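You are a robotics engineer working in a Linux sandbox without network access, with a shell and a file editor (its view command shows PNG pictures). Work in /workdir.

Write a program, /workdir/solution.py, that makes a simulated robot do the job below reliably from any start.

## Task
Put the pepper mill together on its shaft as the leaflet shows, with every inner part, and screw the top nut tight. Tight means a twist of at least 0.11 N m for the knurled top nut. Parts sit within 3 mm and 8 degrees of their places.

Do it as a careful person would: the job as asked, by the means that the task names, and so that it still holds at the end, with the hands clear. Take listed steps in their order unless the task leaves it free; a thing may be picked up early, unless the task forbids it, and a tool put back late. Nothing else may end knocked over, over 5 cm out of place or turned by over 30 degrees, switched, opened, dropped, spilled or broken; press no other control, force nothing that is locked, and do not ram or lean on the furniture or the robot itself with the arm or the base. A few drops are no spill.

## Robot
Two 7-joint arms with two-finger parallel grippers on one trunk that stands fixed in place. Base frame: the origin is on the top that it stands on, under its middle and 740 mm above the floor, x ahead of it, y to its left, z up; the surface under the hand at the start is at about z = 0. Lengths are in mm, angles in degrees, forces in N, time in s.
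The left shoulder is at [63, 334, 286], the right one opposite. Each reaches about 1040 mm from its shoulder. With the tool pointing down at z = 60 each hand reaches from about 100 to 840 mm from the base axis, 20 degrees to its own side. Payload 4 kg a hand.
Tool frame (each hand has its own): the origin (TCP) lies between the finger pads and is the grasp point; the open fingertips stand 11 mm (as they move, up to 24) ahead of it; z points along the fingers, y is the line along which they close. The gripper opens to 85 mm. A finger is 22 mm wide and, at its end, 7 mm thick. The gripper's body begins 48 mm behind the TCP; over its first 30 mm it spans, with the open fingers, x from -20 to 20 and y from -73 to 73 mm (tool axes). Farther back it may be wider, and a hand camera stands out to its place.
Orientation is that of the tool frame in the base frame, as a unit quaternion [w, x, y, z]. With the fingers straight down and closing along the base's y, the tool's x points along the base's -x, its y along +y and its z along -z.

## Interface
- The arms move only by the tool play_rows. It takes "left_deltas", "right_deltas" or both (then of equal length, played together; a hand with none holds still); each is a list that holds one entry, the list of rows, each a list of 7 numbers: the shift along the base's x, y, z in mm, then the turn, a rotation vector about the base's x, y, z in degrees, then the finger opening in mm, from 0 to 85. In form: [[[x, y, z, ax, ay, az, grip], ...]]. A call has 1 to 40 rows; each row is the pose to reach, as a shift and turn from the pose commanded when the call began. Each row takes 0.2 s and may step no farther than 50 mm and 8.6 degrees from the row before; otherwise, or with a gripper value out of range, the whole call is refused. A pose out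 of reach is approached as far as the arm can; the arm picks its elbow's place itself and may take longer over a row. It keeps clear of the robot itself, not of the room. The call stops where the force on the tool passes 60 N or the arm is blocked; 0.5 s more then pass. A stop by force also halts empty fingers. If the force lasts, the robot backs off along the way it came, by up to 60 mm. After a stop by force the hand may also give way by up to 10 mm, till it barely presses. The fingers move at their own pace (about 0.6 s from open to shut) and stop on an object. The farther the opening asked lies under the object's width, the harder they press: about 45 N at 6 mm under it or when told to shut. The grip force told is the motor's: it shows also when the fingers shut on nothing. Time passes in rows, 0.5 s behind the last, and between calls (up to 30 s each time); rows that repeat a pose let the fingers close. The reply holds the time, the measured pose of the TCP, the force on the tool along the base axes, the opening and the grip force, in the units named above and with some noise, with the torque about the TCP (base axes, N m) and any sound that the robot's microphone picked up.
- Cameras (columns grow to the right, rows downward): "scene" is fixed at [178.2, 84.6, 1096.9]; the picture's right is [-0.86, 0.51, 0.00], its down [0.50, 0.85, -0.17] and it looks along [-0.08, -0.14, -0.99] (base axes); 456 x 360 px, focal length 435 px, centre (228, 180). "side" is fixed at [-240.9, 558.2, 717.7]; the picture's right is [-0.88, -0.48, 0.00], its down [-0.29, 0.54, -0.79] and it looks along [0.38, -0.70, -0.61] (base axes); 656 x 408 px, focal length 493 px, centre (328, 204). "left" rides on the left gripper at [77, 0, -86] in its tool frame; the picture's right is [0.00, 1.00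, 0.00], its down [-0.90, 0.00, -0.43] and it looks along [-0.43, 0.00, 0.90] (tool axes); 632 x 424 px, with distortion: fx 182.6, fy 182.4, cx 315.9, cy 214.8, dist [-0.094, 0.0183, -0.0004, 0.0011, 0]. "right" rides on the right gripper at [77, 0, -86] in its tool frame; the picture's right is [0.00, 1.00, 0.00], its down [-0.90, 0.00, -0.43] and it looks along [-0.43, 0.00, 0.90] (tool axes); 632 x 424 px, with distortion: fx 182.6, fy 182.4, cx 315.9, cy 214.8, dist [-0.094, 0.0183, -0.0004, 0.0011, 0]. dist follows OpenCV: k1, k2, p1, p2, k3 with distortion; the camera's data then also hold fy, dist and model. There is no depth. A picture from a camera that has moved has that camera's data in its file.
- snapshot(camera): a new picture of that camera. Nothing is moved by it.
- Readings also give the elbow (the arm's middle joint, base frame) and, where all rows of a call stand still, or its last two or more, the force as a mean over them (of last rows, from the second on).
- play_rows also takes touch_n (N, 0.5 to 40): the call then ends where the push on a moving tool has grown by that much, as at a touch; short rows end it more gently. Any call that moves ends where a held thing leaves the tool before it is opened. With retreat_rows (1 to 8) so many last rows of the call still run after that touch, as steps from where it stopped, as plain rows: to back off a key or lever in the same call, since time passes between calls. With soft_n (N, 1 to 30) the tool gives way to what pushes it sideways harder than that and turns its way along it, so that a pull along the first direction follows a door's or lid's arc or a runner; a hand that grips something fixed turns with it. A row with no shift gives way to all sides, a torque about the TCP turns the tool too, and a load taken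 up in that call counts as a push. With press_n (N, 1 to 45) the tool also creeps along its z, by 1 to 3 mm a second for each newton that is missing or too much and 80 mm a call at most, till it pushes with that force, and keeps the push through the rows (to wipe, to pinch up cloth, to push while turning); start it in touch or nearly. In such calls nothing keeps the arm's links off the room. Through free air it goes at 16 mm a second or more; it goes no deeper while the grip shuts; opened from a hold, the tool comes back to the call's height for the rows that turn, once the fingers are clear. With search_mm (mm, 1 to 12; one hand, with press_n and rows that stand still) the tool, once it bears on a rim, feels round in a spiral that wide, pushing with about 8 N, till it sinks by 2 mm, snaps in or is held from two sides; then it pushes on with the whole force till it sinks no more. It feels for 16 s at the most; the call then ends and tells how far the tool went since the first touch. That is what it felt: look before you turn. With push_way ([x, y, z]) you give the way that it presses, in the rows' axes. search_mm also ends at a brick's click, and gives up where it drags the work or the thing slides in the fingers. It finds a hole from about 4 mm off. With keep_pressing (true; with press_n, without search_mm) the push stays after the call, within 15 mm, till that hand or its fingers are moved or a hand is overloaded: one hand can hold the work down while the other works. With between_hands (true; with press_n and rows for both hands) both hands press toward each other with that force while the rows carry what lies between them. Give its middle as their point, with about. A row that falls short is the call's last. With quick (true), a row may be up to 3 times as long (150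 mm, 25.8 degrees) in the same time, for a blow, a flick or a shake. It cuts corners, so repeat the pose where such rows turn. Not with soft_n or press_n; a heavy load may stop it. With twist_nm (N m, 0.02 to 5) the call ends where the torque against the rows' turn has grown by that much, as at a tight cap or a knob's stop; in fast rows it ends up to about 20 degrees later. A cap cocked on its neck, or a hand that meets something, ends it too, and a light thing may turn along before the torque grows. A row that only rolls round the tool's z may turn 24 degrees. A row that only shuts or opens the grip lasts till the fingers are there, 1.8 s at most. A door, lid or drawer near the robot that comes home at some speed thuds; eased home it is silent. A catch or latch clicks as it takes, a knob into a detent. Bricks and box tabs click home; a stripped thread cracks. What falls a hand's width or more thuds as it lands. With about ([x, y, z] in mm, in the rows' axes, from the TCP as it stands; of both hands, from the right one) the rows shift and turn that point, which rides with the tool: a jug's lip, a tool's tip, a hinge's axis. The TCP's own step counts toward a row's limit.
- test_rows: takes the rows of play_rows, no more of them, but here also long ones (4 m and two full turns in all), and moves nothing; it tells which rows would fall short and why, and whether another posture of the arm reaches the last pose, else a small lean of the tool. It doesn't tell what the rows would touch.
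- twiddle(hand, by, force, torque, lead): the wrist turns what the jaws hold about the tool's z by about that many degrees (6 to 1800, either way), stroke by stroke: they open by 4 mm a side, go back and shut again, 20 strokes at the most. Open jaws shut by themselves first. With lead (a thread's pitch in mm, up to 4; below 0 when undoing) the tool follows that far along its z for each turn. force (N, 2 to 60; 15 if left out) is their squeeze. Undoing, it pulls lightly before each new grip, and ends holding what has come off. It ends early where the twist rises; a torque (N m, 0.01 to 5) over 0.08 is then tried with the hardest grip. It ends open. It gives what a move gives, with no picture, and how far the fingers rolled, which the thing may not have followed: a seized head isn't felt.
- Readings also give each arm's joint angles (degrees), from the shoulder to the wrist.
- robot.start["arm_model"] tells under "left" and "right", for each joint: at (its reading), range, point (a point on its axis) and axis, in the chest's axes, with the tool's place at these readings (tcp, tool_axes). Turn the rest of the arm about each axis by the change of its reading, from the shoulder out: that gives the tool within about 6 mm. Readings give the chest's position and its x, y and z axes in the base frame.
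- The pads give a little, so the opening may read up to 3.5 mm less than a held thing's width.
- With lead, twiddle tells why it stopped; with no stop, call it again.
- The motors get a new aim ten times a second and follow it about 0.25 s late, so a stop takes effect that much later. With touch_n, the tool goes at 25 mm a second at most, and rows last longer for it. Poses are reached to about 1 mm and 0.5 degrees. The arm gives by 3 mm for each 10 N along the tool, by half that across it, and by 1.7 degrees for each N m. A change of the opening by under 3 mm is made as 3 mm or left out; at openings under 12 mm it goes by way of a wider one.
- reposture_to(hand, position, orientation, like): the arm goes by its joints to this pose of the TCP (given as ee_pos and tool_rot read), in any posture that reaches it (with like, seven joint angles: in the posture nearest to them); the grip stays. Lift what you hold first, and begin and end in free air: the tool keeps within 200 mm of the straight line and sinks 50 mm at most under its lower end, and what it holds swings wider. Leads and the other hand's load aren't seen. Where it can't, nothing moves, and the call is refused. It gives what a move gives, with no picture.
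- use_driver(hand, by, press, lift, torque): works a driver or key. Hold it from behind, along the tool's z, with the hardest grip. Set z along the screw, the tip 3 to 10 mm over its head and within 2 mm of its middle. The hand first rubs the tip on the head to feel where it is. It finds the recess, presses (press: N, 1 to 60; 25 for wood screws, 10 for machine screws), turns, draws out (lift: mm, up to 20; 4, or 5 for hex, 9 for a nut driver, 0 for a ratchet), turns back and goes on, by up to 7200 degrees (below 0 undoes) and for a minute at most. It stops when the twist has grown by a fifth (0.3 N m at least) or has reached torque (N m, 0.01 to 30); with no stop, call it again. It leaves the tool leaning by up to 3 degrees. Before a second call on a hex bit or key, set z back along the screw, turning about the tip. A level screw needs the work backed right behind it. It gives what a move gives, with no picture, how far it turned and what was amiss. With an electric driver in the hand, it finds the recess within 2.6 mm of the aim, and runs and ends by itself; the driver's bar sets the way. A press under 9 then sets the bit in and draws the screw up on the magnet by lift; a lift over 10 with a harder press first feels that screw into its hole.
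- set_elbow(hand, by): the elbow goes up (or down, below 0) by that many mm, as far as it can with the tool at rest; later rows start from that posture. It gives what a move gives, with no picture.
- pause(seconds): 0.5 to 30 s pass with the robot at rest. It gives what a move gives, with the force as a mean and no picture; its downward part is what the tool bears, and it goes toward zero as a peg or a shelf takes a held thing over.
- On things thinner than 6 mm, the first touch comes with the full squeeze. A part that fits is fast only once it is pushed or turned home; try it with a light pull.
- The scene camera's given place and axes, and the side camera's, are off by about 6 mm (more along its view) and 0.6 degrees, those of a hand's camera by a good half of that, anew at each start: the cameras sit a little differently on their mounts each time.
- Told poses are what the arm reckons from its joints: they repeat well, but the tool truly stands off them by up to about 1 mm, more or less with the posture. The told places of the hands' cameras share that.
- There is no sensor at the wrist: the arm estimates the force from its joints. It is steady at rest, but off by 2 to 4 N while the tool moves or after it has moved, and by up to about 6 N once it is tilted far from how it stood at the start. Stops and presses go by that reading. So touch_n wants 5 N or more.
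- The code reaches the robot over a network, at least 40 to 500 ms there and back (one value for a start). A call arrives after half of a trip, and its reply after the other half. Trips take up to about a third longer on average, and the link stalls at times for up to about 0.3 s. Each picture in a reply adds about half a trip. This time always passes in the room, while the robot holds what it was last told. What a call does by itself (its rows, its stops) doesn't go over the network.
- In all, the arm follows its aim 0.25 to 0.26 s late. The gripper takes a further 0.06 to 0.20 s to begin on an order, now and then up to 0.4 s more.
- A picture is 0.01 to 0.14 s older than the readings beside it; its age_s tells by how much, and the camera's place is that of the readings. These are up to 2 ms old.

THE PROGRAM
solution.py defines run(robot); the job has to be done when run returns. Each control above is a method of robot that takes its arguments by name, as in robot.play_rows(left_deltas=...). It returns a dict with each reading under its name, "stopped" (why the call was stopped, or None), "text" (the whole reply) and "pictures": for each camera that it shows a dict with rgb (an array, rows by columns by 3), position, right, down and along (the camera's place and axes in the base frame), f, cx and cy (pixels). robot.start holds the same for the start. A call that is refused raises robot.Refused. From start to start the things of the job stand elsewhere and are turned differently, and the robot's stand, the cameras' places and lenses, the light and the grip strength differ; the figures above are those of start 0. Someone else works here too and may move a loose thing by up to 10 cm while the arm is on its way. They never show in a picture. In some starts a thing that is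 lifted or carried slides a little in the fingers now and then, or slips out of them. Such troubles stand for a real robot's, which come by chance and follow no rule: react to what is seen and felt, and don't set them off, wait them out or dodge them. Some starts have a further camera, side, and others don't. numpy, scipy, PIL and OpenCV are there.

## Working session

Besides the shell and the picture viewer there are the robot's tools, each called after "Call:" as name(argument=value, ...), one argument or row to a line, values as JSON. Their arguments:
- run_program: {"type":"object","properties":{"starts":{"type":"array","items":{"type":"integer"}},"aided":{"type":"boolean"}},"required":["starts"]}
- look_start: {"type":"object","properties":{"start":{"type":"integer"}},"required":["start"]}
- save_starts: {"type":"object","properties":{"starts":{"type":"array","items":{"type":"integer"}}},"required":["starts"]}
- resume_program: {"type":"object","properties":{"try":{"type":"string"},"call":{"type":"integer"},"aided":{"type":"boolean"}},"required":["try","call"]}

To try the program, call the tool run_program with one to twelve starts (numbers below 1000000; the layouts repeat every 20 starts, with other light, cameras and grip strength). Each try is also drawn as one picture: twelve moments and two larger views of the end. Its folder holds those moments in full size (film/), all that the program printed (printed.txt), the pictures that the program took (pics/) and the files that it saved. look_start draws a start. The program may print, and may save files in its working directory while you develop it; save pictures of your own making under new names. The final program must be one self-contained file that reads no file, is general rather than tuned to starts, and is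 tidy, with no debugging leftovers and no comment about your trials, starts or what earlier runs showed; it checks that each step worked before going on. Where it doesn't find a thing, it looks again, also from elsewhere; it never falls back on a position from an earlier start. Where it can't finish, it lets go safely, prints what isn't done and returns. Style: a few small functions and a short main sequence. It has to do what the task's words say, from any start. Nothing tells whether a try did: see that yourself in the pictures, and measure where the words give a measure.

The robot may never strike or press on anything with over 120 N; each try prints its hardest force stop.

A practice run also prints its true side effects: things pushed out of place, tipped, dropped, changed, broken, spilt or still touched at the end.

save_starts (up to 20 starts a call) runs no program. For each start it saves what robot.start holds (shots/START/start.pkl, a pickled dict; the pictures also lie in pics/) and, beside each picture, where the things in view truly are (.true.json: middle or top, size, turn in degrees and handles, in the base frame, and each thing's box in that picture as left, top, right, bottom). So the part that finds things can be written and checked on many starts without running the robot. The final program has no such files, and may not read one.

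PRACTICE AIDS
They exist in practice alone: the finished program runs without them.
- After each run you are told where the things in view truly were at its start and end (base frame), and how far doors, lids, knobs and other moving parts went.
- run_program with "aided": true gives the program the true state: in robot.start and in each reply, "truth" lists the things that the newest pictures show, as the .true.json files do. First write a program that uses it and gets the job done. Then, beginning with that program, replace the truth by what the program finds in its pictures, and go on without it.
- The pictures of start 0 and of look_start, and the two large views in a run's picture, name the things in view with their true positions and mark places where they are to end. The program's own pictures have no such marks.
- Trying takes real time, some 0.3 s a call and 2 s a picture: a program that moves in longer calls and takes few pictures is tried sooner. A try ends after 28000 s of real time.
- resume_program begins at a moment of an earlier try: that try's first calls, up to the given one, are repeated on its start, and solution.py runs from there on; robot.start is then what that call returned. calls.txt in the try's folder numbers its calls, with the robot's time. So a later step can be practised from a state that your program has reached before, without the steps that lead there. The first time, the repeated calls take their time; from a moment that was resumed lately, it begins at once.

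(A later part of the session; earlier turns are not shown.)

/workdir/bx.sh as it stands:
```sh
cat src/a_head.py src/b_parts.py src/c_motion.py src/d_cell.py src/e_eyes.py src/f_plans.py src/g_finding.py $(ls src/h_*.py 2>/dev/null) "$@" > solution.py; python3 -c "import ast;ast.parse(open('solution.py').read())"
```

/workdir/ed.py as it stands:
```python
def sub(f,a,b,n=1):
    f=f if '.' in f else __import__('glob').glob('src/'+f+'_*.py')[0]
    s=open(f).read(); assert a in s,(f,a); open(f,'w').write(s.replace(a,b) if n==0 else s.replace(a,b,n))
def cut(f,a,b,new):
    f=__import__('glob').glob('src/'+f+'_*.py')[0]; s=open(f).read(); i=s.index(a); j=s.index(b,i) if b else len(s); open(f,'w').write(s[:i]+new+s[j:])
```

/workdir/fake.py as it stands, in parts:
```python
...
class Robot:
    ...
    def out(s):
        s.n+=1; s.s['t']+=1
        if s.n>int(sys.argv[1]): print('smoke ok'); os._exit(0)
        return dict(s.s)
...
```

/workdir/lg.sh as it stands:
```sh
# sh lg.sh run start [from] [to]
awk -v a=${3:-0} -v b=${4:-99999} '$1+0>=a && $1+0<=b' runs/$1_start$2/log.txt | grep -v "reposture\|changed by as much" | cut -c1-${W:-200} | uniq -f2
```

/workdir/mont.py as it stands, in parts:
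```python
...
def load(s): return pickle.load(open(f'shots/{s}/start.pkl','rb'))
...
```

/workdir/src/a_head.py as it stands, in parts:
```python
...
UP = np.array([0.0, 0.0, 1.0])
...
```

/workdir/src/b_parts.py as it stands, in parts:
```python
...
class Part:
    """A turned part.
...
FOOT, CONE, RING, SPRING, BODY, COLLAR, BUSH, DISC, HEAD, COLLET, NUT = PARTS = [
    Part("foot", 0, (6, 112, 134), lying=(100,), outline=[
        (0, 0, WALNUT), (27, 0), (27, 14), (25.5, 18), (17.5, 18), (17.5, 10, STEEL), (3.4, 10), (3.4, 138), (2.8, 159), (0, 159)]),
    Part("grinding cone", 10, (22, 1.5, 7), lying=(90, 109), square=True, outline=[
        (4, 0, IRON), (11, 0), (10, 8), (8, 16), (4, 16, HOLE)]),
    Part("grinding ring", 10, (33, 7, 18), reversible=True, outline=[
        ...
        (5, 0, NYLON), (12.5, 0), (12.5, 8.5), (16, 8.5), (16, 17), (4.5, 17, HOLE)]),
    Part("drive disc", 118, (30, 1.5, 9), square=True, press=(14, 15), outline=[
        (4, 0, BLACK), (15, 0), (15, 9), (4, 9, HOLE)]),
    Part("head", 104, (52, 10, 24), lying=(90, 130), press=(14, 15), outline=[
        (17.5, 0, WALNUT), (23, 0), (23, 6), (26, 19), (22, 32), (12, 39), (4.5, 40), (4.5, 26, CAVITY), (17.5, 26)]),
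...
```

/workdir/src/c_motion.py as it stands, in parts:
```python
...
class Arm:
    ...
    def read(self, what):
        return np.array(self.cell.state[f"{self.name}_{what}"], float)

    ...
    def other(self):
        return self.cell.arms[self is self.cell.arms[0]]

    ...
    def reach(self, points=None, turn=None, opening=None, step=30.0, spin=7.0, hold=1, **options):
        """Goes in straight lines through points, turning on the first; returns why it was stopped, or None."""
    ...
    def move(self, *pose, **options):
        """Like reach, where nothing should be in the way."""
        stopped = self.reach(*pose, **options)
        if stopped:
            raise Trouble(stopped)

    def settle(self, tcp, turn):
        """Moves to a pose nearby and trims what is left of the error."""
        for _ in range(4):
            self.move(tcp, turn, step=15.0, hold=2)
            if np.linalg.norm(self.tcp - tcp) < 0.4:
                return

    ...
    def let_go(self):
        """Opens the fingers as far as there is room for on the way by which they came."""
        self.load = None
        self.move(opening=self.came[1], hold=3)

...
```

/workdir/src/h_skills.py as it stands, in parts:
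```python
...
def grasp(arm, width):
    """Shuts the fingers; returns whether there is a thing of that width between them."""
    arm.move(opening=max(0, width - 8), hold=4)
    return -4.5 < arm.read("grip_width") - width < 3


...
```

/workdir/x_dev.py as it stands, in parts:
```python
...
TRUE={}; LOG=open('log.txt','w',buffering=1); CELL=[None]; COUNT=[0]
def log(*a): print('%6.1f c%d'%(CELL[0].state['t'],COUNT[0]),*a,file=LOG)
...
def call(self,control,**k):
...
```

View /workdir/a.png

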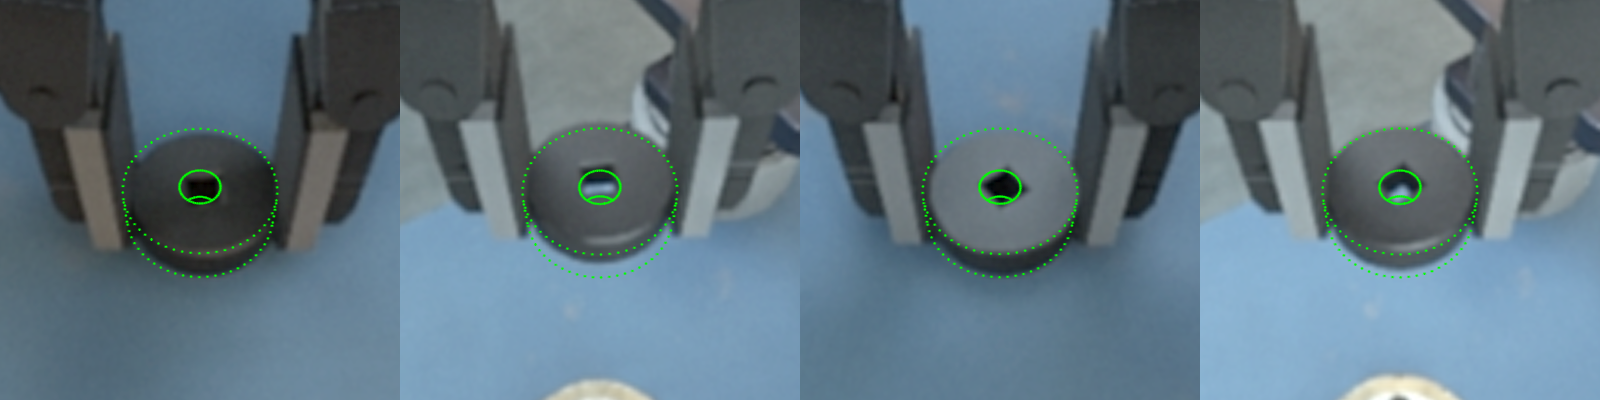

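```bash
cd /workdir && python3 - <<'E'
from ed import *
sub('b','''Part("drive disc", 118, (30, 1.5, 9), square=True, press''','''Part("drive disc", 118, (30, 1.5, 9), square=True, proud=10, press''')
sub('b','''lying=(90, 130), press''','''lying=(90, 130), proud=8, press''')
E
cat > x_tight.py <<'E'
# ---- measures the twist at which the tightened nut moves on
_sd=screw_down
def screw_down(c,way):
    _sd(c,way); a=way.arm
    if not c.tight: return
    def rel():
        c.call('snapshot',camera=a.name); y=TRUE[NUT]['yaw']; c.call('snapshot',camera=a.other.name)
        return y,TRUE[FOOT]['yaw']
    a.move(c.mill+200*UP,way.turn,33,hold=3); y0=rel()
    a.settle(c.mill+178*UP,way.turn); grasp(a,NUT.width); c.call('pause',seconds=0.6); t0=a.read('ft_torque')[2]; out=[]
    R0=a.turn
    for k in (0,1,2,3,4,6,8,11,14,18,24):
        a.reach(None,R0*Rotation.from_euler('z',k,degrees=True),spin=1.0,hold=3); c.call('pause',seconds=0.6); t=a.read('ft_torque')[2]; y=rel()
        out.append('%.0f:%.2f/%.0f,%.0f'%(np.degrees((a.turn*R0.inv()).magnitude()),t-t0,y[0]-y0[0],y[1]-y0[1]))
    log('TWIST hand:Nm/nut,foot grip %.0f'%a.read('grip_force'),' '.join(out)); a.let_go(); a.move(a.tcp+30*UP)
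E
sh bx.sh && timeout 300 python3 -u fake.py 60 2>&1 | tail -3; sh bx.sh x_dev.py x_tight.py; cat sm.sh; grep -h "ft_torque" runs/041_start81/calls.txt | head -2; python3 - <<'E'
import pickle,glob
d=pickle.load(open(sorted(glob.glob('/workdir/runs/041_start81/v*'))[-1],'rb')); print(d['state']); print([t for t in d['truth'] if 'nut' in t['name']])
E
```

```text
smoke ok
# compact summary of a log
grep -E " take | examine | search |DROP| T | TT |RESULT|GIVE|grasp|TROUBLE|END|LAY" runs/$1/log.txt | sed -E 's/^ *([0-9]+)\.[0-9] c[0-9]+ +/\1 /; s/ +/ /g; s/score /s/; s/ at \[[^]]*\]//; s/true //; s/ True//; s/[0-9]+ grasp [0-9]+ reads/|/; s/array//; s/(examine [a-z]+) \[[^]]*\]/\1/; s/\.0?([] ,])/\1/g; s/^[0-9]+ T .*//;s/search \[[^]]*\]/search/; s/(\[ ?-?[0-9]+)\.[0-9]/\1/g' | awk '/^\|/{printf " %s",$0;next}{printf "\n%s",$0}' | cut -c1-170 | grep -v "^[0-9]* *$"
{'left_ee_pos': [138.1, -153.7, 22.8], 'left_tool_rot': [-0.458, -0.425, 0.734, -0.264], 'left_wrist_force': [2.6, 3.8, 1.8], 'left_ft_torque': [-0.15, 0.06, -0.06], 'left_grip_width': 53.6, 'left_grip_force': 39.5, 'left_joint angles': [41.4, 64.9, -8.4, 125.2, 67.9, -59.8, 13.3], 'left_elbow': [349.0, 81.8, 464.8], 'right_ee_pos': [165.5, -154.2, 219.7], 'right_tool_rot': [0.001, -0.131, 0.991, -0.001], 'right_wrist_force': [-0.4, -0.4, 1.5], 'right_ft_torque': [-0.06, -0.09, 0.04], 'right_grip_width': 33.5, 'right_grip_force': 0.1, 'right_joint angles': [55.6, -7.7, -2.8, 131.2, -0.3, 56.5, 136.7], 'right_elbow': [32.0, -380.0, 703.0], 'left_mean force': [2.71, 3.88, 1.93], 'right_mean force': [-0.37, -0.47, 1.59]}
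[{'name': 'knurled top nut', 'centre': [133.0, -163.0, 166.0], 'size': [21.0, 21.0, 18.0], 'yaw': 150.0, 'tilt': 0, 'foot_top_z': [157.0, 175.0]}]
```

Call:
run_program(
  starts=[92,93,94,95,96,97,98,99],
  aided=true,
)

```text
start 92: the program ran to its end; ended at 1001 s after 447 calls; force stops 0; side effects: none; picture: runs/042_start92/film.png
truly, at the start (base frame, mm): pepper mill foot middle [132.0, 139.0, 80.0], turned -31.0 degrees; grinding cone middle [124.0, 215.0, 8.0], turned -98.0 degrees; grinding ring middle [229.0, 150.0, 9.0], turned 170.0 degrees; mill spring middle [324.0, 33.0, 9.0], turned 138.0 degrees; mill body middle [185.0, -278.0, 46.0], turned -82.0 degrees; maple collar middle [274.0, 258.0, 5.0], turned -88.0 degrees; guide bush middle [157.0, -190.0, 9.0], turned 175.0 degrees; drive disc middle [218.0, 47.0, 5.0], turned 17.0 degrees; mill head middle [220.0, -87.0, 20.0], turned 178.0 degrees; brass collet middle [210.0, -8.0, 4.0], turned 39.0 degrees; knurled top nut middle [119.0, 46.0, 9.0], turned 58.0 degrees; leaflet middle [484.0, -28.0, 133.0], turned -93.0 degrees
truly, at the end (base frame, mm): pepper mill foot middle [133.0, 139.0, 80.0], turned -42.0 degrees; grinding cone middle [133.0, 139.0, 18.0], turned -42.0 degrees; grinding ring middle [133.0, 139.0, 19.0], turned -176.0 degrees; mill spring middle [133.0, 138.0, 35.0], turned -142.0 degrees; mill body middle [187.0, -277.0, 46.0], turned -85.0 degrees; maple collar middle [274.0, 258.0, 5.0], turned -88.0 degrees; guide bush middle [157.0, -190.0, 9.0], turned 175.0 degrees; drive disc middle [218.0, 47.0, 5.0], turned 17.0 degrees; mill head middle [220.0, -87.0, 20.0], turned 178.0 degrees; brass collet middle [210.0, -8.0, 4.0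], turned 39.0 degrees; knurled top nut middle [119.0, 46.0, 9.0], turned 58.0 degrees; walnut spindle middle [260.0, 605.0, 57.0], turned 90.0 degrees; walnut spindle middle [260.0, 655.0, 57.0], turned 90.0 degrees; walnut spindle middle [260.0, 555.0, 57.0], turned 90.0 degrees; walnut spindle middle [260.0, 705.0, 57.0], turned 90.0 degrees; padauk handle middle [210.0, -690.0, 40.0], turned 90.0 degrees
Trouble: the grinding ring slipped out of the fingers
Trouble: the body is not between the fingers
Trouble: the body is not between the fingers
Trouble: the body is not between the fingers
Trouble: the body is not between the fingers
Trouble: the body is not between the fingers
Trouble: the body is not between the fingers
Trouble: the body is not between the fingers
Trouble: the body is not between the fingers
Trouble: the body is not between the fingers
Trouble: the body is not between the fingers
Trouble: the body is not between the fingers
Trouble: the body is not between the fingers
Not done: fitting the body, fitting the collar, fitting the guide bush, fitting the drive disc, fitting the head, fitting the collet, screwing the top nut tight

start 93: the program ran to its end; ended at 1085 s after 515 calls; force stops 0; side effects: mill foot is still touched; mill body is still touched; picture: runs/042_start93/film.png
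truly, at the start (base frame, mm): pepper mill foot middle [323.0, -95.0, 80.0], turned -57.0 degrees; grinding cone middle [151.0, 35.0, 8.0], turned -175.0 degrees; grinding ring middle [292.0, 38.0, 9.0], turned -46.0 degrees; mill spring middle [347.0, 118.0, 9.0], turned 142.0 degrees; mill body middle [169.0, -93.0, 46.0], turned 125.0 degrees; maple collar middle [160.0, 329.0, 5.0], turned 86.0 degrees; guide bush middle [156.0, 101.0, 9.0], turned 98.0 degrees; drive disc middle [370.0, 176.0, 5.0], turned 121.0 degrees; mill head middle [168.0, 240.0, 20.0], turned 123.0 degrees; brass collet middle [200.0, -182.0, 4.0], turned 46.0 degrees; knurled top nut middle [67.0, -251.0, 9.0], turned -49.0 degrees; leaflet middle [517.0, 11.0, 133.0], turned -93.0 degrees
truly, at the end (base frame, mm): pepper mill foot middle [328.0, -99.0, 80.0], turned -113.0 degrees; grinding cone middle [327.0, -99.0, 18.0], turned 159.0 degrees; grinding ring middle [327.0, -100.0, 19.0], turned -69.0 degrees; mill spring middle [327.0, -99.0, 35.0], turned 31.0 degrees; mill body middle [328.0, -100.0, 64.0], turned 74.0 degrees; maple collar middle [328.0, -99.0, 99.0], turned 71.0 degrees; guide bush middle [328.0, -100.0, 110.0], turned 19.0 degrees; drive disc middle [328.0, -100.0, 123.0], turned 66.0 degrees; mill head middle [328.0, -100.0, 124.0], turned 71.0 degrees; brass collet middle [328.0, -99.0, 148.0], turned 45.0 degrees; knurled top nut middle [328.0, -100.0, 161.0], turned -74.0 degrees; leaflet middle [517.0, 11.0, 133.0], turned -93.0 degrees; padauk handle middle [210.0, -690.0, 40.0], turned 90.0 degrees; boxwood handle middle [210.0, -780.0, 40.0], turned 90.0 degrees; blackwood handle middle [300.0, -690.0, 40.0], turned 90.0 degrees
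Trouble: the body is gone from its place
Trouble: right hand out of reach, approached as far as the arm can: row 2 (row 2: joint 6, 7 at its end (1 is at the shoulder); short by 8.0 mm and 0.0 degrees)
The mill is together and its top nut is tight.

start 94: the program ran to its end; ended at 1045 s after 442 calls; force stops 0; side effects: mill foot is still touched; picture: runs/042_start94/film.png
truly, at the start (base frame, mm): pepper mill foot middle [95.0, -160.0, 80.0], turned -22.0 degrees; grinding cone middle [315.0, 284.0, 8.0], turned -170.0 degrees; grinding ring middle [220.0, 198.0, 9.0], turned -136.0 degrees; mill spring middle [72.0, -16.0, 9.0], turned 39.0 degrees; mill body middle [387.0, -278.0, 46.0], turned 158.0 degrees; maple collar middle [241.0, 314.0, 5.0], turned -112.0 degrees; guide bush middle [209.0, -253.0, 9.0], turned -23.0 degrees; drive disc middle [189.0, -10.0, 5.0], turned -171.0 degrees; mill head middle [271.0, -59.0, 20.0], turned 106.0 degrees; brass collet middle [308.0, -141.0, 4.0], turned -83.0 degrees; knurled top nut middle [241.0, -136.0, 9.0], turned 11.0 degrees; leaflet middle [508.0, 65.0, 133.0], turned -98.0 degrees; blackwood handle middle [300.0, -690.0, 40.0], turned 90.0 degrees; padauk handle middle [210.0, -690.0, 40.0], turned 90.0 degrees; purpleheart handle middle [300.0, -780.0, 40.0], turned 90.0 degrees; boxwood handle middle [210.0, -780.0, 40.0], turned 90.0 degrees
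truly, at the end (base frame, mm): pepper mill foot middle [244.0, 73.0, 80.0], turned -23.0 degrees; grinding cone middle [244.0, 73.0, 18.0], turned 66.0 degrees; grinding ring middle [244.0, 73.0, 19.0], turned -119.0 degrees; mill spring middle [243.0, 73.0, 35.0], turned 23.0 degrees; mill body middle [244.0, 73.0, 64.0], turned -164.0 degrees; maple collar middle [244.0, 73.0, 99.0], turned -145.0 degrees; guide bush middle [244.0, 73.0, 109.0], turned -44.0 degrees; drive disc middle [244.0, 73.0, 122.0], turned 157.0 degrees; mill head middle [244.0, 73.0, 124.0], turned 94.0 degrees; brass collet middle [244.0, 73.0, 148.0], turned -47.0 degrees; knurled top nut middle [244.0, 73.0, 161.0], turned 21.0 degrees; leaflet middle [508.0, 65.0, 133.0], turned -98.0 degrees
Trouble: right hand out of reach, approached as far as the arm can: row 1 (row 1: the arm would meet the robot's body; short by 10.0 mm and 0.0 degrees)
The mill is together and its top nut is tight.

start 95: the program ran to its end; ended at 1219 s after 540 calls; force stops 0; side effects: none; picture: runs/042_start95/film.png
truly, at the start (base frame, mm): pepper mill foot middle [211.0, 62.0, 80.0], turned -105.0 degrees; grinding cone middle [272.0, -1.0, 8.0], turned 10.0 degrees; grinding ring middle [310.0, -244.0, 9.0], turned -118.0 degrees; mill spring middle [292.0, -36.0, 9.0], turned -7.0 degrees; mill body middle [140.0, -93.0, 46.0], turned -92.0 degrees; maple collar middle [29.0, 101.0, 5.0], turned -178.0 degrees; guide bush middle [204.0, -118.0, 9.0], turned 81.0 degrees; drive disc middle [75.0, 42.0, 5.0], turned 12.0 degrees; mill head middle [175.0, 302.0, 20.0], turned -44.0 degrees; brass collet middle [-14.0, -161.0, 4.0], turned 65.0 degrees; knurled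 top nut middle [162.0, -224.0, 9.0], turned 23.0 degrees; leaflet middle [480.0, 141.0, 133.0], turned -84.0 degrees
truly, at the end (base frame, mm): pepper mill foot middle [215.0, 67.0, 80.0], turned -111.0 degrees; grinding cone middle [216.0, 67.0, 18.0], turned -21.0 degrees; grinding ring middle [216.0, 67.0, 19.0], turned -104.0 degrees; mill spring middle [216.0, 68.0, 35.0], turned -26.0 degrees; mill body middle [215.0, 67.0, 64.0], turned -88.0 degrees; maple collar middle [216.0, 67.0, 99.0], turned 117.0 degrees; guide bush middle [215.0, 67.0, 109.0], turned 97.0 degrees; drive disc middle [215.0, 67.0, 122.0], turned -113.0 degrees; mill head middle [215.0, 66.0, 124.0], turned 27.0 degrees; brass collet middle [215.0, 67.0, 148.0], turned 151.0 degrees; knurled top nut middle [215.0, 67.0, 161.0], turned 33.0 degrees; walnut spindle middle [260.0, 605.0, 57.0], turned 90.0 degrees; walnut spindle middle [260.0, 655.0, 57.0], turned 90.0 degrees; walnut spindle middle [260.0, 555.0, 57.0], turned 90.0 degrees; walnut spindle middle [260.0, 705.0, 57.0], turned 90.0 degrees; padauk handle middle [210.0, -690.0, 40.0], turned 90.0 degrees
The mill is together and its top nut is tight.

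start 96: the program ran to its end; ended at 1630 s after 655 calls; force stops 0; side effects: mill foot is still touched; mill body is still touched; picture: runs/042_start96/film.png
truly, at the start (base frame, mm): pepper mill foot middle [163.0, 3.0, 80.0], turned -48.0 degrees; grinding cone middle [-76.0, 37.0, 8.0], turned -169.0 degrees; grinding ring middle [-6.0, 247.0, 9.0], turned 30.0 degrees; mill spring middle [20.0, 158.0, 9.0], turned 150.0 degrees; mill body middle [236.0, 259.0, 46.0], turned 34.0 degrees; maple collar middle [109.0, -166.0, 5.0], turned -134.0 degrees; guide bush middle [172.0, 158.0, 9.0], turned -108.0 degrees; drive disc middle [-58.0, 97.0, 5.0], turned -92.0 degrees; mill head middle [24.0, 90.0, 20.0], turned -171.0 degrees; brass collet middle [214.0, 352.0, 4.0], turned -155.0 degrees; knurled top nut middle [163.0, 328.0, 9.0], turned 13.0 degrees
truly, at the end (base frame, mm): pepper mill foot middle [166.0, 6.0, 80.0], turned -53.0 degrees; grinding ring middle [166.0, 6.0, 19.0], turned 34.0 degrees; mill spring middle [166.0, 7.0, 35.0], turned 146.0 degrees; mill body middle [166.0, 6.0, 64.0], turned -4.0 degrees; maple collar middle [166.0, 6.0, 99.0], turned -81.0 degrees; guide bush middle [166.0, 6.0, 110.0], turned -112.0 degrees; drive disc middle [165.0, 6.0, 123.0], turned 35.0 degrees; mill head middle [166.0, 6.0, 124.0], turned 124.0 degrees; brass collet middle [165.0, 6.0, 148.0], turned -97.0 degrees; knurled top nut middle [165.0, 6.0, 161.0], turned -4.0 degrees; acorn finial middle [180.0, -385.0, 12.0], turned -90.0 degrees; acorn finial middle [110.0, -385.0, 12.0], turned -90.0 degrees; leaflet middle [-250.0, 89.0, 133.0], turned 84.0 degrees; acorn finial middle [180.0, -440.0, 12.0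], turned -90.0 degrees; acorn finial middle [110.0, -440.0, 12.0], turned -90.0 degrees; padauk handle middle [40.0, 840.0, 40.0], turned -90.0 degrees
Trouble: the grinding ring is gone from its place
Trouble: the body slipped out of the fingers
Trouble: left hand out of reach, approached as far as the arm can: row 2 (row 2: joint 6, 7 at its end (1 is at the shoulder); short by 8.0 mm and 0.0 degrees)
The mill is together and its top nut is tight.

start 97: the program ran to its end; ended at 1197 s after 504 calls; force stops 0; side effects: mill foot is still touched; picture: runs/042_start97/film.png
truly, at the start (base frame, mm): pepper mill foot middle [199.0, -306.0, 80.0], turned 138.0 degrees; grinding cone middle [321.0, 9.0, 8.0], turned 27.0 degrees; grinding ring middle [193.0, -197.0, 9.0], turned 41.0 degrees; mill spring middle [185.0, -75.0, 9.0], turned -75.0 degrees; mill body middle [354.0, -316.0, 46.0], turned -166.0 degrees; maple collar middle [113.0, 227.0, 5.0], turned 160.0 degrees; guide bush middle [273.0, -117.0, 9.0], turned 6.0 degrees; drive disc middle [135.0, -71.0, 5.0], turned -121.0 degrees; mill head middle [285.0, 130.0, 20.0], turned -103.0 degrees; brass collet middle [28.0, -179.0, 4.0], turned 157.0 degrees; knurled top nut middle [159.0, -5.0, 9.0], turned 147.0 degrees; leaflet middle [501.0, -28.0, 133.0], turned -80.0 degrees; blackwood handle middle [300.0, -790.0, 40.0], turned 90.0 degrees; padauk handle middle [210.0, -790.0, 40.0], turned 90.0 degrees; purpleheart handle middle [300.0, -880.0, 40.0], turned 90.0 degrees; boxwood handle middle [210.0, -880.0, 40.0], turned 90.0 degrees
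truly, at the end (base frame, mm): pepper mill foot middle [253.0, -1.0, 80.0], turned 80.0 degrees; grinding cone middle [253.0, -1.0, 18.0], turned -10.0 degrees; grinding ring middle [253.0, -1.0, 19.0], turned 44.0 degrees; mill body middle [253.0, -1.0, 64.0], turned -138.0 degrees; maple collar middle [253.0, -1.0, 99.0], turned -174.0 degrees; guide bush middle [253.0, -1.0, 109.0], turned 19.0 degrees; drive disc middle [253.0, -1.0, 123.0], turned -10.0 degrees; mill head middle [253.0, -1.0, 124.0], turned -93.0 degrees; brass collet middle [253.0, -2.0, 148.0], turned -170.0 degrees; knurled top nut middle [253.0, -1.0, 161.0], turned 125.0 degrees; leaflet middle [501.0, -28.0, 133.0], turned -80.0 degrees; padauk handle middle [210.0, -790.0, 40.0], turned 90.0 degrees; acorn finial middle [140.0, 435.0, 12.0], turned 90.0 degrees; walnut spindle middle [260.0, 455.0, 57.0], turned 90.0 degrees
Trouble: the spring is gone from its place
Trouble: right hand out of reach, approached as far as the arm can: row 17 (row 17: the arm would meet the robot's body; short by 0.0 mm and 7.0 degrees)
The mill is together and its top nut is tight.

start 98: the program ran to its end; ended at 1181 s after 446 calls; force stops 0; side effects: mill foot is still touched; mill body is still touched; picture: runs/042_start98/film.png
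truly, at the start (base frame, mm): pepper mill foot middle [265.0, 93.0, 80.0], turned 82.0 degrees; grinding cone middle [183.0, 147.0, 8.0], turned 149.0 degrees; grinding ring middle [195.0, 20.0, 9.0], turned -147.0 degrees; mill spring middle [237.0, 159.0, 9.0], turned -163.0 degrees; mill body middle [127.0, -62.0, 46.0], turned 135.0 degrees; maple collar middle [96.0, 192.0, 5.0], turned 153.0 degrees; guide bush middle [176.0, -280.0, 9.0], turned 117.0 degrees; drive disc middle [415.0, 246.0, 5.0], turned -41.0 degrees; mill head middle [227.0, 373.0, 20.0], turned -98.0 degrees; brass collet middle [298.0, -61.0, 4.0], turned -167.0 degrees; knurled top nut middle [108.0, -234.0, 9.0], turned 0.0 degrees; leaflet middle [476.0, -109.0, 133.0], turned -78.0 degrees
truly, at the end (base frame, mm): pepper mill foot middle [267.0, 94.0, 80.0], turned 69.0 degrees; grinding cone middle [266.0, 94.0, 18.0], turned 69.0 degrees; grinding ring middle [266.0, 95.0, 19.0], turned -114.0 degrees; mill spring middle [267.0, 94.0, 35.0], turned -139.0 degrees; mill body middle [267.0, 95.0, 64.0], turned 66.0 degrees; maple collar middle [267.0, 94.0, 99.0], turned 101.0 degrees; guide bush middle [267.0, 94.0, 110.0], turned 140.0 degrees; drive disc middle [267.0, 94.0, 123.0], turned -111.0 degrees; mill head middle [266.0, 94.0, 124.0], turned -115.0 degrees; brass collet middle [267.0, 94.0, 148.0], turned -151.0 degrees; knurled top nut middle [267.0, 94.0, 161.0], turned -58.0 degrees; leaflet middle [476.0, -109.0, 133.0], turned -78.0 degrees; padauk handle middle [210.0, -690.0, 40.0], turned 90.0 degrees; boxwood handle middle [210.0, -780.0, 40.0], turned 90.0 degrees; blackwood handle middle [300.0, -690.0, 40.0], turned 90.0 degrees
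Trouble: right hand out of reach, approached as far as the arm can: row 15 (row 15: the arm would meet the robot's body; short by 0.0 mm and 3.0 degrees)
The mill is together and its top nut is tight.

start 99: the program ran to its end; ended at 1509 s after 683 calls; force stops 0; side effects: mill foot is still touched; mill body is still touched; picture: runs/042_start99/film.png
truly, at the start (base frame, mm): pepper mill foot middle [246.0, 61.0, 80.0], turned -81.0 degrees; grinding cone middle [89.0, 14.0, 8.0], turned 100.0 degrees; grinding ring middle [110.0, -155.0, 9.0], turned 42.0 degrees; mill spring middle [304.0, -49.0, 9.0], turned -55.0 degrees; mill body middle [53.0, -229.0, 46.0], turned 155.0 degrees; maple collar middle [164.0, -15.0, 5.0], turned -123.0 degrees; guide bush middle [147.0, -289.0, 9.0], turned -147.0 degrees; drive disc middle [119.0, 138.0, 5.0], turned -16.0 degrees; mill head middle [278.0, 196.0, 20.0], turned -143.0 degrees; brass collet middle [257.0, -21.0, 4.0], turned 66.0 degrees; knurled top nut middle [195.0, -351.0, 9.0], turned -11.0 degrees; leaflet middle [501.0, -52.0, 133.0], turned -93.0 degrees; blackwood handle middle [300.0, -690.0, 40.0], turned 90.0 degrees; padauk handle middle [210.0, -690.0, 40.0], turned 90.0 degrees; purpleheart handle middle [300.0, -780.0, 40.0], turned 90.0 degrees
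truly, at the end (base frame, mm): pepper mill foot middle [247.0, 65.0, 80.0], turned -145.0 degrees; grinding cone middle [246.0, 65.0, 18.0], turned 36.0 degrees; grinding ring middle [246.0, 65.0, 19.0], turned 37.0 degrees; mill spring middle [246.0, 66.0, 35.0], turned -79.0 degrees; mill body middle [247.0, 65.0, 64.0], turned 154.0 degrees; maple collar middle [246.0, 65.0, 99.0], turned 160.0 degrees; guide bush middle [247.0, 65.0, 110.0], turned -52.0 degrees; drive disc middle [247.0, 65.0, 123.0], turned -145.0 degrees; mill head middle [247.0, 65.0, 124.0], turned -167.0 degrees; brass collet middle [247.0, 66.0, 148.0], turned 53.0 degrees; knurled top nut middle [247.0, 65.0, 161.0], turned 51.0 degrees; leaflet middle [501.0, -52.0, 133.0], turned -93.0 degrees; padauk handle middle [210.0, -690.0, 40.0], turned 90.0 degrees; boxwood handle middle [210.0, -780.0, 40.0], turned 90.0 degrees; blackwood handle middle [300.0, -690.0, 40.0], turned 90.0 degrees
Trouble: the body is not between the fingers
Trouble: the body is not between the fingers
Trouble: the body is not between the fingers
Trouble: the body is not between the fingers
Trouble: the guide bush slipped out of the fingers
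Trouble: right hand out of reach, approached as far as the arm can: row 18 (row 18: the arm would meet the robot's body; short by 0.0 mm and 3.0 degrees)
The mill is together and its top nut is tight.
```

```bash
cd /workdir; for s in 92 99; do sh lg.sh 042 $s | grep -E "take body|grasp (43|33) " | cut -c1-150 | head -10; done; for s in 93 94 95 96 97 98 99; do echo == $s; sh lg.sh 042 $s | grep -A4 -E "felt nut" | tail -5| cut -c1-260; done
```

```text
 207.1 c79   grasp 33 reads 33.6 28.5 True
 279.9 c110   grasp 33 reads 33.9 34.1 True
 349.5 c149 take body left score 18 lean 15 at [ 185.  -278.7    0. ] tilt 0 -> put 0 flaw 0.4
 385.3 c161   grasp 43 reads 49.3 33.1 False
 411.8 c174 take body left score 17 lean 30 at [ 185.1 -279.3    0. ] tilt 0 -> put 0 flaw 0.3
 436.4 c187   grasp 43 reads 47.7 34.4 False
 469.8 c202 take body left score 16 lean 30 at [ 185.2 -279.7    0. ] tilt 0 -> put 0 flaw 0.3
 493.7 c214   grasp 43 reads 48.0 34.8 False
 526.7 c229 take body left score 15 lean 30 at [ 185.4 -279.6    0. ] tilt 0 -> put 0 flaw 0.3
 549.0 c241   grasp 43 reads 47.7 34.7 False
 253.7 c107   grasp 33 reads 33.6 30.4 True
 317.1 c150 take body right score 38 lean 30 at [  52.5 -228.9    0. ] tilt 0 -> put 0 flaw 0.3
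 344.9 c162   grasp 43 reads 47.9 31.0 False
 381.8 c179 take body right score 39 lean 30 at [  52.7 -229.1    0. ] tilt 0 -> put 0 flaw 0.3
 413.0 c192   grasp 43 reads 47.9 30.6 False
 448.8 c209 take body right score 38 lean 30 at [  52.7 -229.1    0. ] tilt 0 -> put 0 flaw 0.3
 479.6 c222   grasp 43 reads 47.9 30.5 False
 515.6 c239 take body right score 39 lean 30 at [  53.1 -229.6    0. ] tilt 0 -> put 0 flaw 0.3
 546.7 c252   grasp 43 reads 47.9 31.0 False
 592.3 c276 take body left score 38 lean 45 at [  53.2 -229.3    0. ] tilt 0 -> put 0 flaw 0.3
== 93
1014.9 c456   felt nut 151.7 seat 152
1027.6 c464   grasp 21 reads 20.8 29.4 True
1028.9 c465   > pause []
1064.7 c506   > play_rows ['right hand out of reach, approached as far as the arm can: row 7 (row 7: joint 6, 7 at its end (1 is at the shoulder); short by 3.0 mm and 2.0 degrees']
1066.0 c507   > pause []
== 94
1040.2 c439   felt nut 151.7 seat 152
1043.3 c440   > play_rows ["right hand out of reach, approached as far as the arm can: row 12 (row 12: the arm would meet the robot's body; short by 0.0 mm and 4.0 degrees)"]
1044.4 c441   > play_rows ["right hand out of reach, approached as far as the arm can: row 1 (row 1: the arm would meet the robot's body; short by 10.0 mm and 0.0 degrees)"]
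1044.4 c441 TROUBLE in tighten : right hand out of reach, approached as far as the arm can: row 1 (row 1: the arm would meet the robot's body; short by 10.0 mm and 0.0 degrees)
1044.4 c441 END cpu 50
== 95
1122.7 c476   felt nut 151.6 seat 152
1132.1 c481   grasp 21 reads 20.9 29.8 True
1133.5 c482   > pause []
1177.3 c526 TWIST hand:Nm/nut,foot grip 30 0:0.01/0,0 1:0.11/-1,0 2:-0.03/-2,0 3:-0.03/-2,0 4:-0.11/-2,0 6:0.04/-3,0 8:0.09/-3,0 11:-0.04/-4,0 14:0.10/-4,0 18:0.07/-4,0 24:-0.03/-4,0
1218.8 c539 tight True
== 96
1540.6 c596   felt nut 151.9 seat 152
1554.3 c603   grasp 21 reads 20.9 38.3 True
1555.8 c604   > pause []
1600.6 c641   > play_rows ['left hand out of reach, approached as far as the arm can: row 6 (row 6: joint 6, 7 at its end (1 is at the shoulder); short by 3.0 mm and 1.0 degrees)']
1602.1 c642   > pause []
== 97
1179.3 c499   felt nut 151.7 seat 152
1183.7 c500   > play_rows ["right hand out of reach, approached as far as the arm can: row 17 (row 17: the arm would meet the robot's body; short by 0.0 mm and 7.0 degrees)"]
1196.0 c503 TROUBLE in tighten : right hand out of reach, approached as far as the arm can: row 17 (row 17: the arm would meet the robot's body; short by 0.0 mm and 7.0 degrees)
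1196.0 c503 END cpu 57
1196.0 c504 [foot true [253.  -1.  80.] z0 tilt 0 yaw 80]
== 98
1163.5 c441   felt nut 151.5 seat 152
1167.6 c442   > play_rows ["right hand out of reach, approached as far as the arm can: row 15 (row 15: the arm would meet the robot's body; short by 0.0 mm and 3.0 degrees)"]
1180.4 c445 TROUBLE in tighten : right hand out of reach, approached as far as the arm can: row 15 (row 15: the arm would meet the robot's body; short by 0.0 mm and 3.0 degrees)
1180.4 c445 END cpu 50
1180.4 c446 [foot true [267.  95.  80.] z0 tilt 0 yaw 69]
== 99
1493.8 c678   felt nut 152.0 seat 152
1498.0 c679   > play_rows ["right hand out of reach, approached as far as the arm can: row 18 (row 18: the arm would meet the robot's body; short by 0.0 mm and 3.0 degrees)"]
1509.2 c682 TROUBLE in tighten : right hand out of reach, approached as far as the arm can: row 18 (row 18: the arm would meet the robot's body; short by 0.0 mm and 3.0 degrees)
1509.2 c682 END cpu 102
1509.2 c683 [foot true [247.  65.  80.] z0 tilt 0 yaw -145]
```

```bash
cd /workdir && ls runs | grep 017; cat runs/017*/printed.txt | cut -c1-200 | tail -40; for s in 93 94 95 96 97 98 99; do sh lg.sh 042 $s | grep twiddle | sed -E 's/.*rolled: //; s/stopped: the twist at the wrist rose to the torque asked for/STOP/; s/[\x27\]]//g' | tr '\n' '|'; echo; done
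```

```text
017_start15
      >> ['fingers rolled: 2.0', 'strokes: 2', 'stopped: the twist at the wrist rose to the torque asked for']
0.25 t 923.9 tcp [212.1  66.1 178.5] j7 113.8 [211.0, 65.0] -134.0 0 nut 143.0 152.0
      >> ['fingers rolled: 2.0', 'strokes: 2', 'stopped: the twist at the wrist rose to the torque asked for']
0.25 t 935.4 tcp [211.8  66.2 178.6] j7 117.1 [211.0, 65.0] -134.0 0 nut 140.0 152.0
      >> ['fingers rolled: 1.0', 'strokes: 2', 'stopped: the twist at the wrist rose to the torque asked for']
0.3 t 947.5 tcp [211.5  66.4 178.5] j7 121.6 [211.0, 65.0] -134.0 0 nut 137.0 152.0
      >> ['fingers rolled: 21.0', 'strokes: 2', 'stopped: the twist at the wrist rose to the torque asked for']
0.3 t 961.0 tcp [211.5  66.5 178.6] j7 144.3 [211.0, 65.0] -134.0 0 nut 136.0 152.0
      >> ['fingers rolled: 120.0', 'strokes: 2']
0.4 t 978.7 tcp [211.8  66.3 179. ] j7 143.9 [211.0, 65.0] -134.0 0 nut 133.0 152.0
      >> ['fingers rolled: 120.0', 'strokes: 2']
0.4 t 996.8 tcp [212.2  65.  178.9] j7 143.4 [211.0, 65.0] -134.0 0 nut 132.0 152.0
      >> ['fingers rolled: 120.0', 'strokes: 2']
0.6 t 1013.7 tcp [213.1  64.  178.5] j7 143.0 [212.0, 65.0] -134.0 0 nut 131.0 152.0
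      >> ['fingers rolled: 120.0', 'strokes: 2']
1.0 t 1030.0 tcp [212.8  63.7 180.6] j7 142.8 [212.0, 65.0] -134.0 0 nut 130.0 152.0
      >> ['fingers rolled: 120.0', 'strokes: 2']
2.0 t 1046.3 tcp [212.8  65.  180.2] j7 142.5 [211.0, 65.0] -134.0 0 nut 129.0 152.0
1030.0', 'strokes: 6|680.0', 'strokes: 6', 'STOP|2.0', 'strokes: 2', 'STOP|
1030.0', 'strokes: 6|712.0', 'strokes: 7', 'STOP|2.0', 'strokes: 2', 'STOP|
1000.0', 'strokes: 6|711.0', 'strokes: 6', 'STOP|9.0', 'strokes: 2', 'STOP|
1030.0', 'strokes: 6|670.0', 'strokes: 6', 'STOP|2.0', 'strokes: 2', 'STOP|
1030.0', 'strokes: 6|692.0', 'strokes: 6', 'STOP|1.0', 'strokes: 2', 'STOP|
1030.0', 'strokes: 6|682.0', 'strokes: 6', 'STOP|1.0', 'strokes: 2', 'STOP|
1030.0', 'strokes: 6|676.0', 'strokes: 6', 'STOP|1.0', 'strokes: 2', 'STOP|
```

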